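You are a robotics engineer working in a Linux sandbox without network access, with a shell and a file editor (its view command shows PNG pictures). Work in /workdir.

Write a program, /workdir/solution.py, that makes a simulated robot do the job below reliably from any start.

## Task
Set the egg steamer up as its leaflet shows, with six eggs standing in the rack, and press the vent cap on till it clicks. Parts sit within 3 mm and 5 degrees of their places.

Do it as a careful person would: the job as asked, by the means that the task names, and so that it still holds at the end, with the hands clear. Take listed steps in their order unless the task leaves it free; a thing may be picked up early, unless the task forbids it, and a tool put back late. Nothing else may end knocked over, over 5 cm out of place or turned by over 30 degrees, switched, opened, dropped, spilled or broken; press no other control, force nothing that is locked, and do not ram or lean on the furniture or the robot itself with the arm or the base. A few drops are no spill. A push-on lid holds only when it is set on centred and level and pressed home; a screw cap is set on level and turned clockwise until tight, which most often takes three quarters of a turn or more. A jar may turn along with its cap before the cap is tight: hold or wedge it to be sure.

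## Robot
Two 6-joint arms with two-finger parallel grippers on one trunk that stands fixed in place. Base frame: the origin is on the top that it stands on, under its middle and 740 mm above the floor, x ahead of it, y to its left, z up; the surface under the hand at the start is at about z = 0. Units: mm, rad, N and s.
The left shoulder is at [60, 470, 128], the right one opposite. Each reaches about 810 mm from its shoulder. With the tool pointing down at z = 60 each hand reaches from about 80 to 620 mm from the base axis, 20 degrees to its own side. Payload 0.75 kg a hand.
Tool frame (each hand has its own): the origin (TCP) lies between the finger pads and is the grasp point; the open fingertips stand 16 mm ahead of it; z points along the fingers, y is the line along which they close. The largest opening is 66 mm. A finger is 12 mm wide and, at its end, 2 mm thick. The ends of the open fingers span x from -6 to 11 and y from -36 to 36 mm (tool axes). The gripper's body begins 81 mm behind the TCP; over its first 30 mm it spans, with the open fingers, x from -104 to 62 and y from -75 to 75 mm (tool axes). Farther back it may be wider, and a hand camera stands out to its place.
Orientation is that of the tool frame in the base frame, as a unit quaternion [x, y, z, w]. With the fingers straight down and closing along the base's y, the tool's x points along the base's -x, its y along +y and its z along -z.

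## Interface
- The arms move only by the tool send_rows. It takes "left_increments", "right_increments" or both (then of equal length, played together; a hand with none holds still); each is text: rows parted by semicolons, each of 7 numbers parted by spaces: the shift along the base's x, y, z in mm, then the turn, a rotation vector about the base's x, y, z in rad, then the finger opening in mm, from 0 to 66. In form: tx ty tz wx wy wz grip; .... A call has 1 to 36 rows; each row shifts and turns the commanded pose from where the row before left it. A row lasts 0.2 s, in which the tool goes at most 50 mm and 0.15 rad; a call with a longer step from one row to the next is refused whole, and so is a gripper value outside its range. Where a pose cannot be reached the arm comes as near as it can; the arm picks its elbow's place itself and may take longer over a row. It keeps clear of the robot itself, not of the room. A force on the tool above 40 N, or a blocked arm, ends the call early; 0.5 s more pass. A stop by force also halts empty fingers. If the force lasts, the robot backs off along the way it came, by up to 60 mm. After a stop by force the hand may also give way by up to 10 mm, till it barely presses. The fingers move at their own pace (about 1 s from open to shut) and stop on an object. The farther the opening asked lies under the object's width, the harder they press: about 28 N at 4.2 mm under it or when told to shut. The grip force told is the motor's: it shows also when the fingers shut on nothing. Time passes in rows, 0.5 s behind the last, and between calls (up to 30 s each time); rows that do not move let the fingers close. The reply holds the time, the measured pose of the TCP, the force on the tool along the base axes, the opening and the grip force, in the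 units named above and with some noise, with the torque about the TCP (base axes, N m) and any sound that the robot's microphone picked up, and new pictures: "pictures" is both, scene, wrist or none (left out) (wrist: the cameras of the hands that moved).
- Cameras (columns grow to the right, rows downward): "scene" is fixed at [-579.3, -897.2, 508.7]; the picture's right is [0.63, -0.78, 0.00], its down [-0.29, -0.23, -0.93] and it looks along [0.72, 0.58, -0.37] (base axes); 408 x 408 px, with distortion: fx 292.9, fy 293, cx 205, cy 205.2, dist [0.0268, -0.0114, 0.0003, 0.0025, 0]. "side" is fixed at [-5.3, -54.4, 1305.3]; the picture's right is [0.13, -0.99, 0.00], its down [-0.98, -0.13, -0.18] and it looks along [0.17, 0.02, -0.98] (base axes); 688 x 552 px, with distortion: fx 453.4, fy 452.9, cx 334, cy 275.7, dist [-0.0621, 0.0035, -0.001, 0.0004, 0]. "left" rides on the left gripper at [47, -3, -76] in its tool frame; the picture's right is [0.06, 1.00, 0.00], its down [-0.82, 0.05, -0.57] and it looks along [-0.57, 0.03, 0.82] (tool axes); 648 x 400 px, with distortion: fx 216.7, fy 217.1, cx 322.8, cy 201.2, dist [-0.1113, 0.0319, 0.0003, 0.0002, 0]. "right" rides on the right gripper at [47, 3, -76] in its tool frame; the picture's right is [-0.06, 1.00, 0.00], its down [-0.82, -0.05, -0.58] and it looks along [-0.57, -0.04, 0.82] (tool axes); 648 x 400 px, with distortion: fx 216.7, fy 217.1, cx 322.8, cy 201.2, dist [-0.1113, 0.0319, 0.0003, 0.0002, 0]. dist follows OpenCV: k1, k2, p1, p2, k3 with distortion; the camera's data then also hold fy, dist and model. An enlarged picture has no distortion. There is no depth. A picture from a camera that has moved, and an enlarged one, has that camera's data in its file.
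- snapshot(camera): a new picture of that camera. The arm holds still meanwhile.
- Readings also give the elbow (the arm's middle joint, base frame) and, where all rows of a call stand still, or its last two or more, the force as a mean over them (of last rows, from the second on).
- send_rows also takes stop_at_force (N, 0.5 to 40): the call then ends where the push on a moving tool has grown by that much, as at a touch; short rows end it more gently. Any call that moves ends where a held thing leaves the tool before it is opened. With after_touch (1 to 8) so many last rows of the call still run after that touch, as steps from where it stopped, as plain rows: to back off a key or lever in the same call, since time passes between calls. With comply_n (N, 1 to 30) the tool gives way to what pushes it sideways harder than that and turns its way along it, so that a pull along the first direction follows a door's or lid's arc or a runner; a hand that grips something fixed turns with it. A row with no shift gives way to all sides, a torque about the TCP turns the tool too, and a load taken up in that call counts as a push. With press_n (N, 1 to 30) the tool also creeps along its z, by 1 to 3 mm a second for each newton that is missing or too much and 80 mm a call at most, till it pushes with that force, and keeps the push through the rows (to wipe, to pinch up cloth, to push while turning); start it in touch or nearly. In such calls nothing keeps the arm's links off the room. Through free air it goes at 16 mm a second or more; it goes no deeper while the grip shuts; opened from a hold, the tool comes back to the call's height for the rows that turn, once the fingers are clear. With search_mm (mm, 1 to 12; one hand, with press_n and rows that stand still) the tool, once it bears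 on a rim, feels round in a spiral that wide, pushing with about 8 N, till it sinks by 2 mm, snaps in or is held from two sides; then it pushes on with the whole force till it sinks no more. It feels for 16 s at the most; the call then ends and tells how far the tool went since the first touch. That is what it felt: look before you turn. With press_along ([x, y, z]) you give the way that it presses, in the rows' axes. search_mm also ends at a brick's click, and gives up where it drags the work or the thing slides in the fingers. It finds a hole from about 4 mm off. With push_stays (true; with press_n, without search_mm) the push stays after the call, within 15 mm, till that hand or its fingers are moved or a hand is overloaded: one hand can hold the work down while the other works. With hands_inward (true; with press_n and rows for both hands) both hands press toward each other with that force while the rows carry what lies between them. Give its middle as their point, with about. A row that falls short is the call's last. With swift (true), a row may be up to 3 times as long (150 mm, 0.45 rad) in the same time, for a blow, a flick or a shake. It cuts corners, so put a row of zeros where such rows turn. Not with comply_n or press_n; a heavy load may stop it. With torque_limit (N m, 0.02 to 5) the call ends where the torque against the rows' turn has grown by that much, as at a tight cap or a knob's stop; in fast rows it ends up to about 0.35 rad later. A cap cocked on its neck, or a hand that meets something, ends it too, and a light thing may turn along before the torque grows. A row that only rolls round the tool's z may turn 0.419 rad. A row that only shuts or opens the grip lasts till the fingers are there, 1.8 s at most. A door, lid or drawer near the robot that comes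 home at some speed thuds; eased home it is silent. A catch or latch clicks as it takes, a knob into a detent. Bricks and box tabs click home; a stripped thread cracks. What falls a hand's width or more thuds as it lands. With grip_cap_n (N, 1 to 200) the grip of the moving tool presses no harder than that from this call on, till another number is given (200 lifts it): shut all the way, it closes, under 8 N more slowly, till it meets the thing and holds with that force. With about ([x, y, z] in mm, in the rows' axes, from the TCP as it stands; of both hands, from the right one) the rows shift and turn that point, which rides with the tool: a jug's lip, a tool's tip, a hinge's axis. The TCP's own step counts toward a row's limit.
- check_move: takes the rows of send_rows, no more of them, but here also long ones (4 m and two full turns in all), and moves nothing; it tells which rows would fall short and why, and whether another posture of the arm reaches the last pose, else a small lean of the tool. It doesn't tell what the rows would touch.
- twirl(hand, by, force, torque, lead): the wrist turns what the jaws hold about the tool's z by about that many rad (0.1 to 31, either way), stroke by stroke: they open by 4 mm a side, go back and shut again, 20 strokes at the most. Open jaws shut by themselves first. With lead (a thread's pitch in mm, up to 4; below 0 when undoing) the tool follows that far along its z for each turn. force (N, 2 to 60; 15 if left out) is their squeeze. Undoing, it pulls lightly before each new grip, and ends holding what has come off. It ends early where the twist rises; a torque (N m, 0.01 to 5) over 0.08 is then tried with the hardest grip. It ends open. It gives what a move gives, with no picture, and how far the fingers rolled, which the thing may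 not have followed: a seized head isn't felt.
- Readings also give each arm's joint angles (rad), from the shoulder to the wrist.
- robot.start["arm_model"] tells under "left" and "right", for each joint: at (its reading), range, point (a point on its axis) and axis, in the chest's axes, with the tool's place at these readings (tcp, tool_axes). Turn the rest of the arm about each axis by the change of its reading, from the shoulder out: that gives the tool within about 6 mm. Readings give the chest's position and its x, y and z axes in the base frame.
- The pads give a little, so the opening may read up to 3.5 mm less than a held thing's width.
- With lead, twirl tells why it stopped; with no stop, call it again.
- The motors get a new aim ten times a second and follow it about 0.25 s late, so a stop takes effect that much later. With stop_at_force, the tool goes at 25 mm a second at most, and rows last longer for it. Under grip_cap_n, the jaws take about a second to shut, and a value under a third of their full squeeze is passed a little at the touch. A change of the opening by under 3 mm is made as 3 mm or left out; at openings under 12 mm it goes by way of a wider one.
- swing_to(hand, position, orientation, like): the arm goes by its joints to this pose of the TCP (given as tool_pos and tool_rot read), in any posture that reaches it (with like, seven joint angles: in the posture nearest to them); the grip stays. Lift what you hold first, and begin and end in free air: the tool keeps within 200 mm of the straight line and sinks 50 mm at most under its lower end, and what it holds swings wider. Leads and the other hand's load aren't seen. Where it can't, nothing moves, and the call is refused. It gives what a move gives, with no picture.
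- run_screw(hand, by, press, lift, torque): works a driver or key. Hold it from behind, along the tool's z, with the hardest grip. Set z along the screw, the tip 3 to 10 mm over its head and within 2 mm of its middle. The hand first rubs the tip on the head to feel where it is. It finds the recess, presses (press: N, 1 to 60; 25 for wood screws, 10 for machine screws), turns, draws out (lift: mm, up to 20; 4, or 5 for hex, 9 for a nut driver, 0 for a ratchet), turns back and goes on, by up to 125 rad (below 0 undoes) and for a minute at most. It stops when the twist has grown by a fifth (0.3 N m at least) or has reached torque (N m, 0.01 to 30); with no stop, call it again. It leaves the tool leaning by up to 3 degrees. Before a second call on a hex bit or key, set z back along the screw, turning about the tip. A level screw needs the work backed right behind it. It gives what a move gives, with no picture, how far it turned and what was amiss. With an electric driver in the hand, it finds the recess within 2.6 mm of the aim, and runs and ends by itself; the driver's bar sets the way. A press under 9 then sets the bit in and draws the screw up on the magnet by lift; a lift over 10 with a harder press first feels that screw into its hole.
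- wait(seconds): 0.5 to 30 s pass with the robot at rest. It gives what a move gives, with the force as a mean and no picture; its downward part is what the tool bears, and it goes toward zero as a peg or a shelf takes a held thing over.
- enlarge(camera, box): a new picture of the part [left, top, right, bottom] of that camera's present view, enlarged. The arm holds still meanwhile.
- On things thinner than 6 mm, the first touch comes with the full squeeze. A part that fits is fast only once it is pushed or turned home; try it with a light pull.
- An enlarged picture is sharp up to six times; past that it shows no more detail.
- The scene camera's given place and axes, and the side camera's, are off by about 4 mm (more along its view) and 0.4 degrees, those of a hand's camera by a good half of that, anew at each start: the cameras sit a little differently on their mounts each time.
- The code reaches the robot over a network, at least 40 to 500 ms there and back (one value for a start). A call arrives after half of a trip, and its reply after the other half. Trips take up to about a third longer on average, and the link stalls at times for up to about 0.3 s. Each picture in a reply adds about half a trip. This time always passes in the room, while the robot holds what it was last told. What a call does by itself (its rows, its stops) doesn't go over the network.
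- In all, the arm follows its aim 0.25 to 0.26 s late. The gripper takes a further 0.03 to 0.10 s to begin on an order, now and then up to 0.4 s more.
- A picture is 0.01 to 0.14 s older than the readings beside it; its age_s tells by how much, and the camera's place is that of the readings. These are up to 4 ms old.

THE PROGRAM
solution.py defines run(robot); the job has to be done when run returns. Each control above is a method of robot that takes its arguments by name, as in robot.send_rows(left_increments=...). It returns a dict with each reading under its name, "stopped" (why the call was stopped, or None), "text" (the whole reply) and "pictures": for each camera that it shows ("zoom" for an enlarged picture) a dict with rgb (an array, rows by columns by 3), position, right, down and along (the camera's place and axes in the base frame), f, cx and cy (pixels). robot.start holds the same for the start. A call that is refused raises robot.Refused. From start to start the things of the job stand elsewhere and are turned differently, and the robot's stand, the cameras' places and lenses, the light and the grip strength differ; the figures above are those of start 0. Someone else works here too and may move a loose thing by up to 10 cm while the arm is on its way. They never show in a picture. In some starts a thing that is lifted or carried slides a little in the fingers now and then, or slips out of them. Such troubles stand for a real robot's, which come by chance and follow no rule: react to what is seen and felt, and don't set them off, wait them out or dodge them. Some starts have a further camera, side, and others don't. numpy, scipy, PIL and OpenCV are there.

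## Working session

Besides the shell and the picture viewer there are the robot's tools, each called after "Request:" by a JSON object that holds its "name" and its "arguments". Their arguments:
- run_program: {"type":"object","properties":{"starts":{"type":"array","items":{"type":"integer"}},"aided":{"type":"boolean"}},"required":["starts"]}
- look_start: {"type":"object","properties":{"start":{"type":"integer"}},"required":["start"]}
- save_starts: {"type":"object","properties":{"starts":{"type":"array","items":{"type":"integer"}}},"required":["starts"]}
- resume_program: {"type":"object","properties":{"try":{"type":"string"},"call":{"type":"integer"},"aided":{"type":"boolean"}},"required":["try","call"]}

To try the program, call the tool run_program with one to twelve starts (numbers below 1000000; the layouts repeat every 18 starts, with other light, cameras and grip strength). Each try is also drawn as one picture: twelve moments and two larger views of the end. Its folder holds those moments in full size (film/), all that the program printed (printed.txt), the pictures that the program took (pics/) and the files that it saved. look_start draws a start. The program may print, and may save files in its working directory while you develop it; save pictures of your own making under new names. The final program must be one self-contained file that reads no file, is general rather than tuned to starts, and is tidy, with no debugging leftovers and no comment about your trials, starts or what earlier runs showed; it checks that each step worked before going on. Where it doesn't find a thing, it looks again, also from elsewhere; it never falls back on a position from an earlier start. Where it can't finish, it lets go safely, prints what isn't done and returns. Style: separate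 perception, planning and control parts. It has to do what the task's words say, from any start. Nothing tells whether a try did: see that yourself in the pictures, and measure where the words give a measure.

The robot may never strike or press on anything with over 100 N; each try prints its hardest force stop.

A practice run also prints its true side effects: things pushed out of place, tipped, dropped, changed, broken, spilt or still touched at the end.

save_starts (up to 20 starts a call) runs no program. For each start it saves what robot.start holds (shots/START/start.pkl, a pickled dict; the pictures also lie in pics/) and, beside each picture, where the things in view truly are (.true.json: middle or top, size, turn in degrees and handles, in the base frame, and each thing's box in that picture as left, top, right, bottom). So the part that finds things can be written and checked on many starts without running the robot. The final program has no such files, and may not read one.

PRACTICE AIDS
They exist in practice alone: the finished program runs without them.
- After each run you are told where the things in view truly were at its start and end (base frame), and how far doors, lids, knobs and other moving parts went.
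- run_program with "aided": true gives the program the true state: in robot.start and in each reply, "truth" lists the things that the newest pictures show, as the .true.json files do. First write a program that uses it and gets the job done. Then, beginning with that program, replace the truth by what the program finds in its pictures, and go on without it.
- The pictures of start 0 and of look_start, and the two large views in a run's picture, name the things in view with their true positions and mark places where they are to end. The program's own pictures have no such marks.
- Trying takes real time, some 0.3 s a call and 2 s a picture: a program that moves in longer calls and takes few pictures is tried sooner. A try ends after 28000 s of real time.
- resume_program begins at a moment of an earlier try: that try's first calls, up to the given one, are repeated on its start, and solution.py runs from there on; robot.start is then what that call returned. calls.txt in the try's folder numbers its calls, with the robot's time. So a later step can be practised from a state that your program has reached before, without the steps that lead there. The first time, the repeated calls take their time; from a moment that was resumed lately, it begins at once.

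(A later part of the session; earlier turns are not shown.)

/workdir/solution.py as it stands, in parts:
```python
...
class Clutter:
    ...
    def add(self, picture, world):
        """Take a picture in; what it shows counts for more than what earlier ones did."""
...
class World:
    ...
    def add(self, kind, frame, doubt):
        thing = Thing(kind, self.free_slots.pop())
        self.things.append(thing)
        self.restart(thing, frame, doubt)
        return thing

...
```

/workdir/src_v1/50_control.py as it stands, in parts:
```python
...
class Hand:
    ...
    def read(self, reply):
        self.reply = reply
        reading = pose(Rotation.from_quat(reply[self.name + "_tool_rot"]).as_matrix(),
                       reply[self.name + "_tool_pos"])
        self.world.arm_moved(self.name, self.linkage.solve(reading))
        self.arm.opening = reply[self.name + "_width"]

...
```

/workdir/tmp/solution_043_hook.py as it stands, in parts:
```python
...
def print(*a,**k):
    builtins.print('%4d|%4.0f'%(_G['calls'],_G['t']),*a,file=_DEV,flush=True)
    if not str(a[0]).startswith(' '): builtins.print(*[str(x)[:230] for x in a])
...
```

View /workdir/tmp/s0.png

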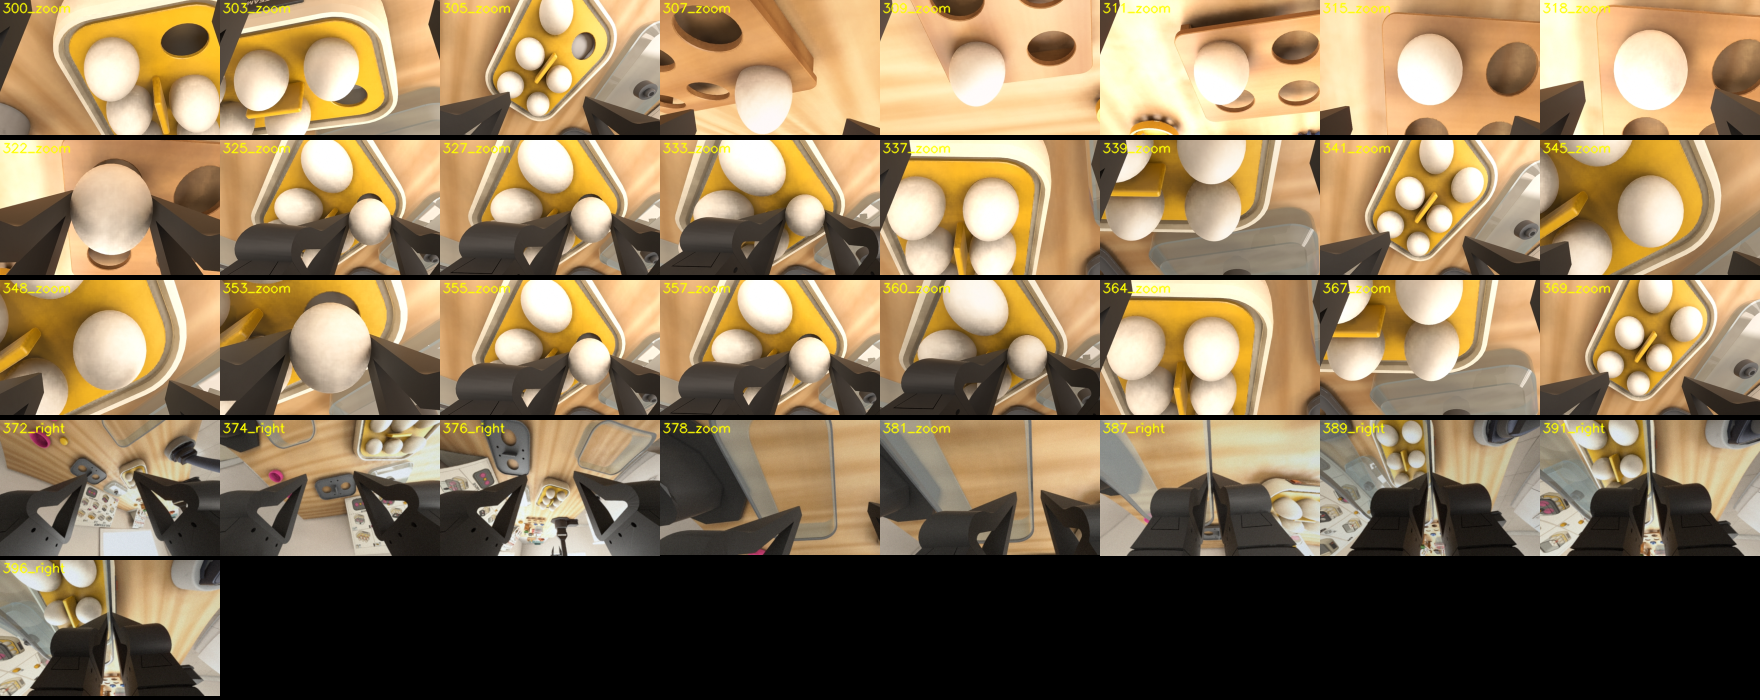

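View /workdir/tmp/s1.png

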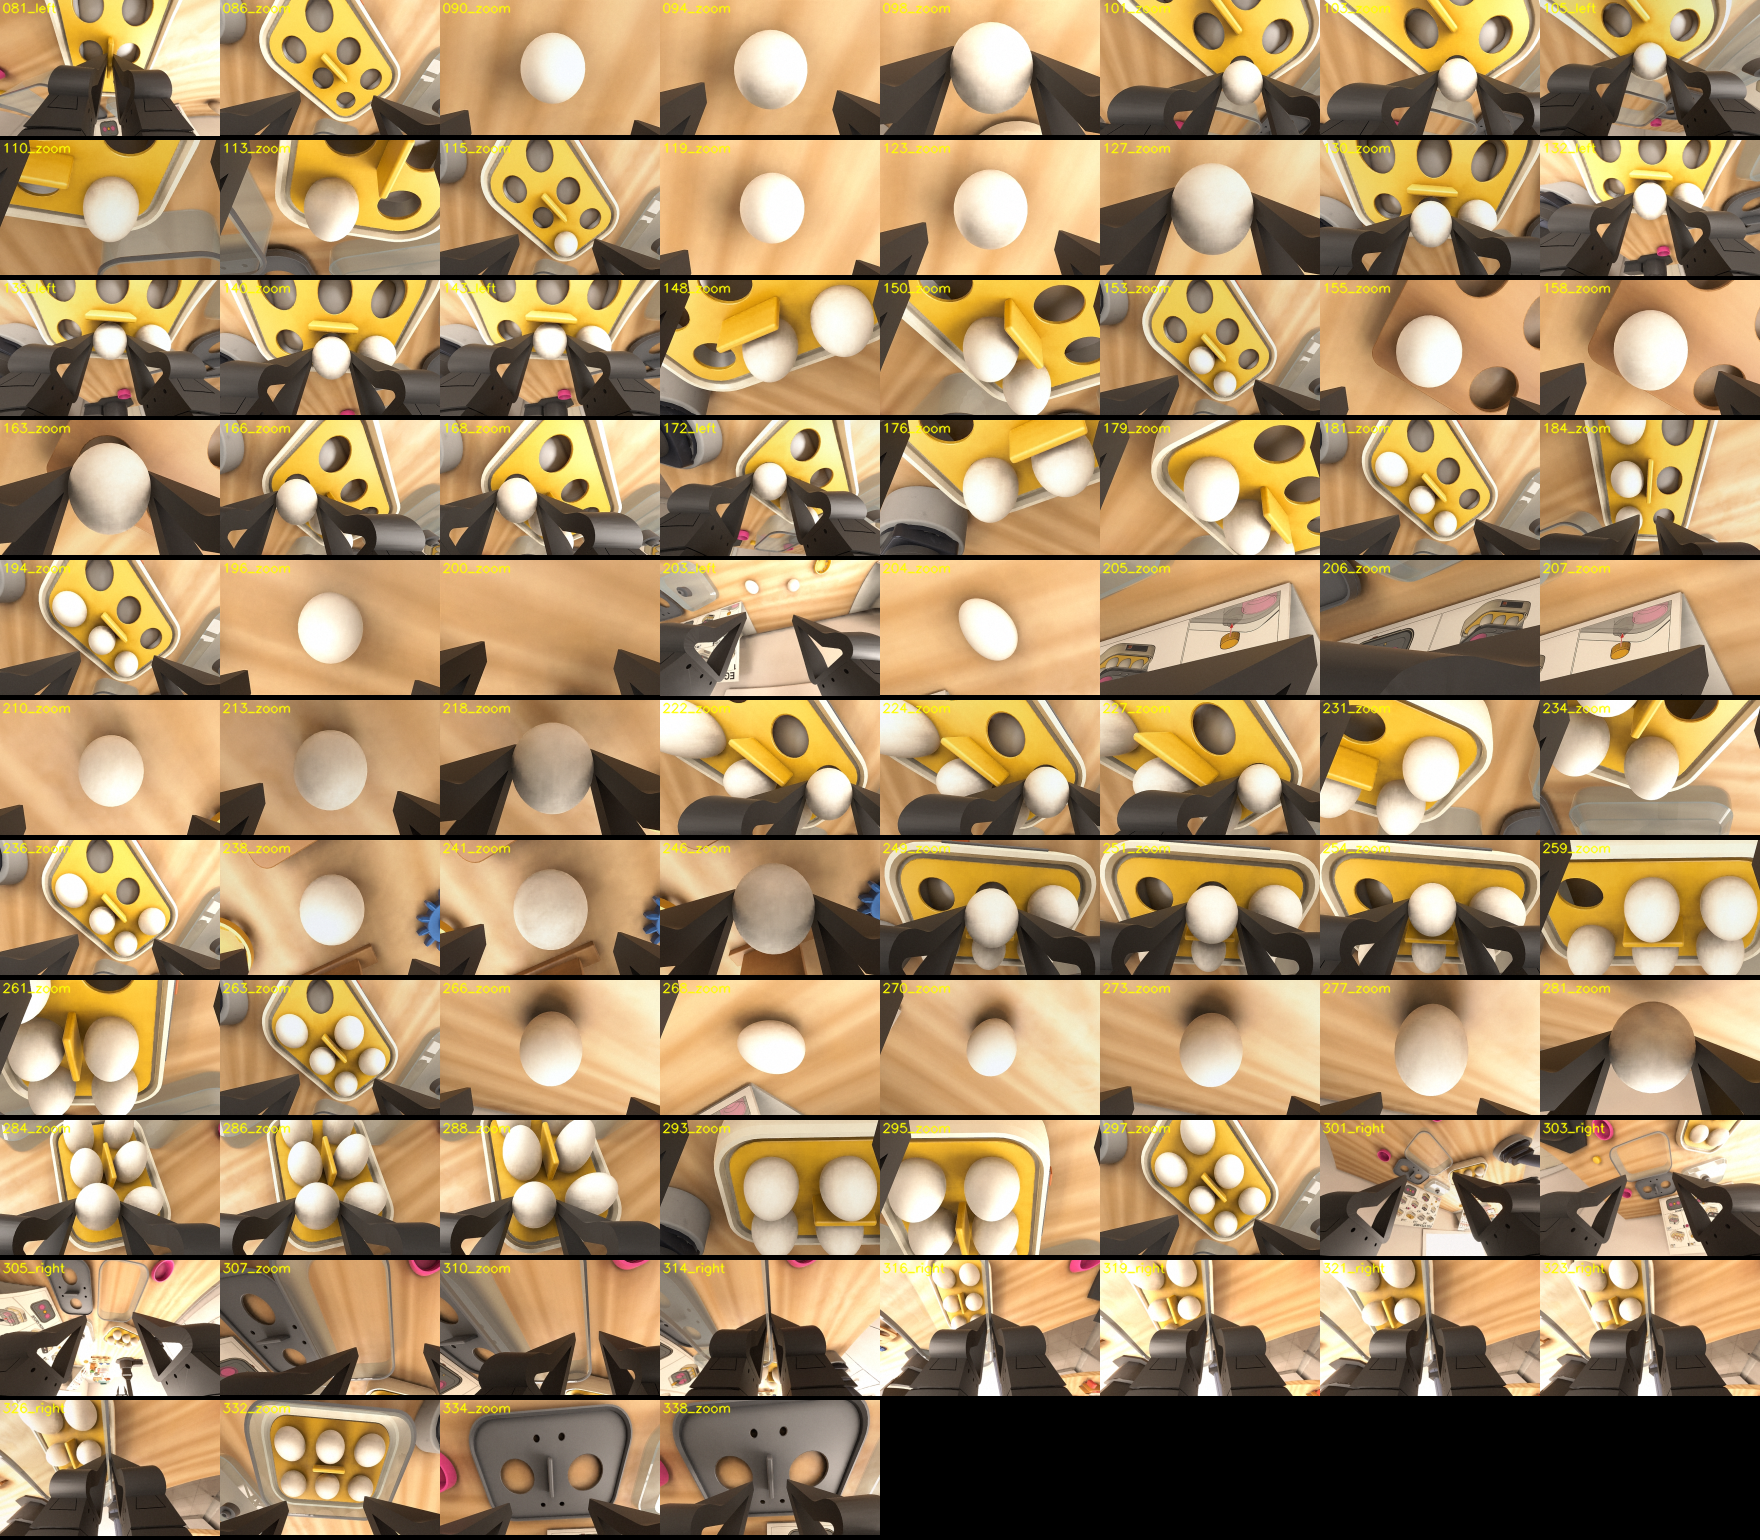

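View /workdir/tmp/s2.png

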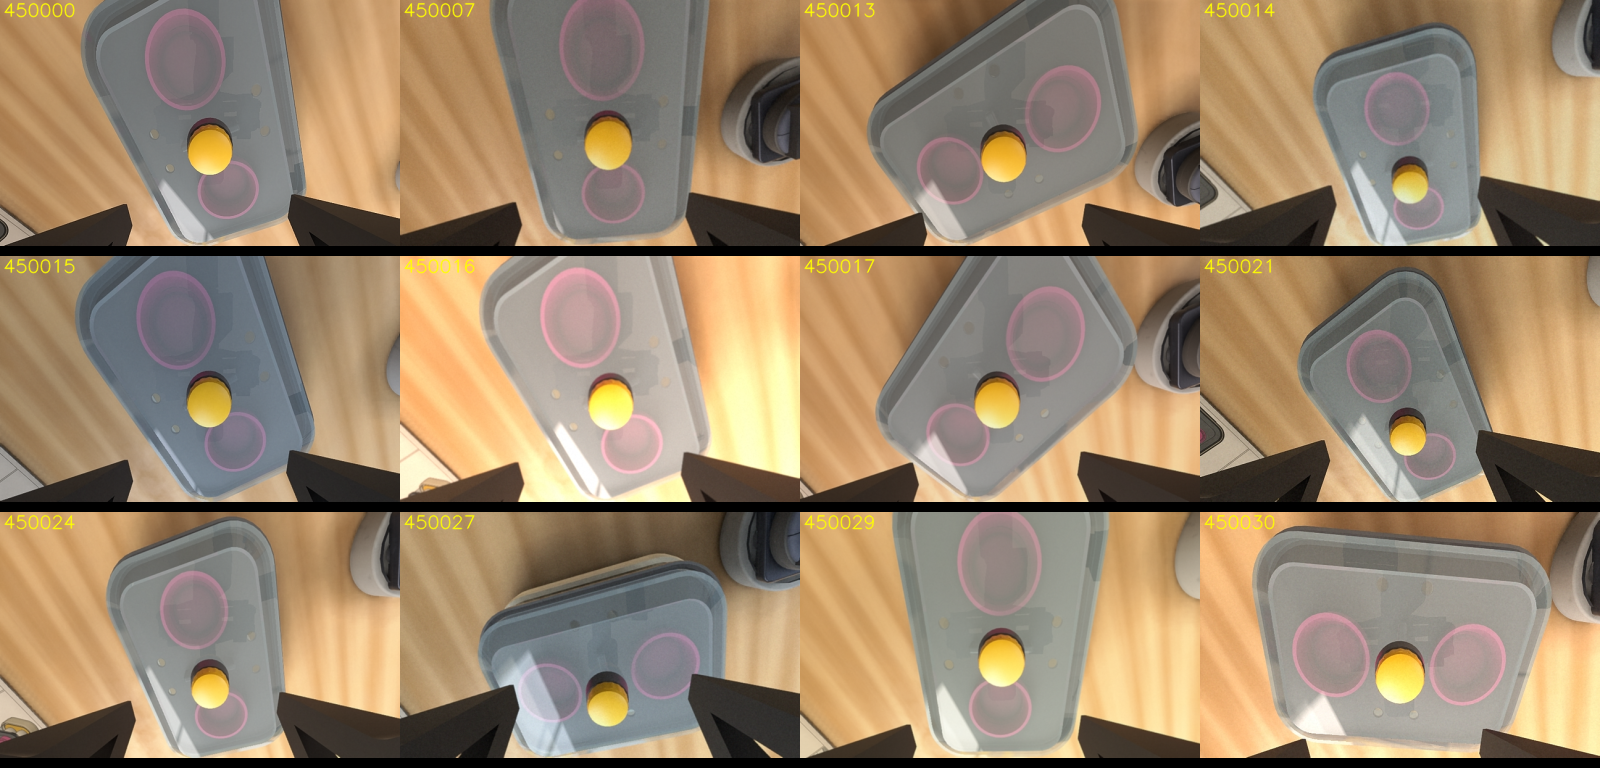

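```bash
cd /workdir && cmp solution.py runs/044_start450030/solution.py && echo "identical to the tested file"; grep -nE "^(import|from) " solution.py; echo; grep -n "print(" solution.py; echo; grep -niE "trial|debug|todo|fixme|earlier run|start [0-9]|layout|aided|truth|imwrite|\.save|open\(" solution.py; echo; grep -n "^# ====\|^# ---" solution.py | head -20; python - <<'EOF'
import ast,re
src=open('/workdir/solution.py').read();t=ast.parse(src)
names=set()
for n in ast.walk(t):
    if isinstance(n,(ast.FunctionDef,ast.ClassDef)): names.add(n.name)
for n in t.body:
    if isinstance(n,ast.Assign):
        for x in ast.walk(n.targets[0]):
            if isinstance(x,ast.Name): names.add(x.id)
print('defined but never used:',[n for n in sorted(names) if not n.startswith('__') and n!='run' and len(re.findall(r'\b'+n+r'\b',src))<2])
EOF
sed -n 1,30p solution.py; tail -45 solution.py
```

```text
identical to the tested file
17:import contextlib
18:import itertools
19:from collections import Counter
20:from dataclasses import dataclass, replace
22:import cv2
23:import numpy as np
24:from scipy.ndimage import gaussian_filter1d
25:from scipy.sparse import coo_matrix
26:from scipy.sparse.csgraph import dijkstra
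27:from scipy.spatial.transform import Rotation

2613:                print("Trying again, as %s." % mishap)
2633:        print("The steamer is set up and its vent cap has clicked.")
2636:        print("Stopped, as %s. Not done: %s." % (reason, ", ".join(missing)))


123:# =============================================================================
125:# =============================================================================
429:# =============================================================================
431:# =============================================================================
633:# =============================================================================
635:# =============================================================================
771:# =============================================================================
773:# =============================================================================
1087:# =============================================================================
1089:# =============================================================================
1351:# =============================================================================
1353:# =============================================================================
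1950:# =============================================================================
1952:# =============================================================================
2126:# =============================================================================
2128:# =============================================================================
defined but never used: []
"""Set the egg steamer up as its leaflet shows.

Order of work: water dish, egg rack, six eggs, clear collar, upper tier, two
omelette cups, lid, vent cap (pressed on until it clicks).

The file has five parts:
  models      shapes of the steamer's parts, of the hand and of the arm
  perception  finds parts in pictures and fits their edges; one Kalman filter
              holds their poses together with the errors of arms and cameras
  planning    chooses hand, grasp and path, free of collisions
  control     moves the soft arms to within a millimetre and works the fingers
  job         picks, places and checks each part, and recovers from mishaps

Lengths are in mm, angles in rad. A pose is a 4 x 4 matrix. A twist is a shift
and a rotation vector, six numbers, taken about a stated point.
"""
import contextlib
import itertools
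from collections import Counter
from dataclasses import dataclass, replace

import cv2
import numpy as np
from scipy.ndimage import gaussian_filter1d
from scipy.sparse import coo_matrix
from scipy.sparse.csgraph import dijkstra
from scipy.spatial.transform import Rotation

UP = np.array([0.0, 0.0, 1.0])
ALL_ROUND = tuple(np.arange(24) * np.pi / 12)
            self.search.steamer()
            self.steamer_lost = False
        if self.part_at(step):
            self.adjust(step)
        else:
            self.advance(step)

    def work(self):
        for hand in self.world.arms:
            self.world.sight_fingers(self.eyes.lenses[hand])
        while self.open_steps():
            step = self.next_step()
            self.tries[step] += 1
            if self.tries[step] > self.MOST_TRIES or self.knocks[step] >= self.MOST_KNOCKS:
                raise GiveUp("the %s could not be set in its place" % step.kind.name)
            try:
                self.attempt(step)
            except Mishap as mishap:
                if step.kind is EGG and self.arms.hand.heard("crash"):
                    raise GiveUp("an egg was heard to break")
                print("Trying again, as %s." % mishap)
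                self.knocks[step] += isinstance(mishap, Knock)
                if not self.world.held():
                    with contextlib.suppress(Mishap):
                        self.arms.withdraw()

    def leave(self):
        """Put down whatever is held and take the hands away."""
        for _ in range(3):
            with contextlib.suppress(Mishap):
                if self.world.held():
                    self.put_aside(self.world.held())
                self.arms.park()
                return


def run(robot):
    job = Job(robot)
    try:
        job.work()
        print("The steamer is set up and its vent cap has clicked.")
    except Exception as reason:     # whatever ends the job, the hands let go safely
        missing = [step.kind.name for step in job.open_steps()]
        print("Stopped, as %s. Not done: %s." % (reason, ", ".join(missing)))
    job.leave()
```

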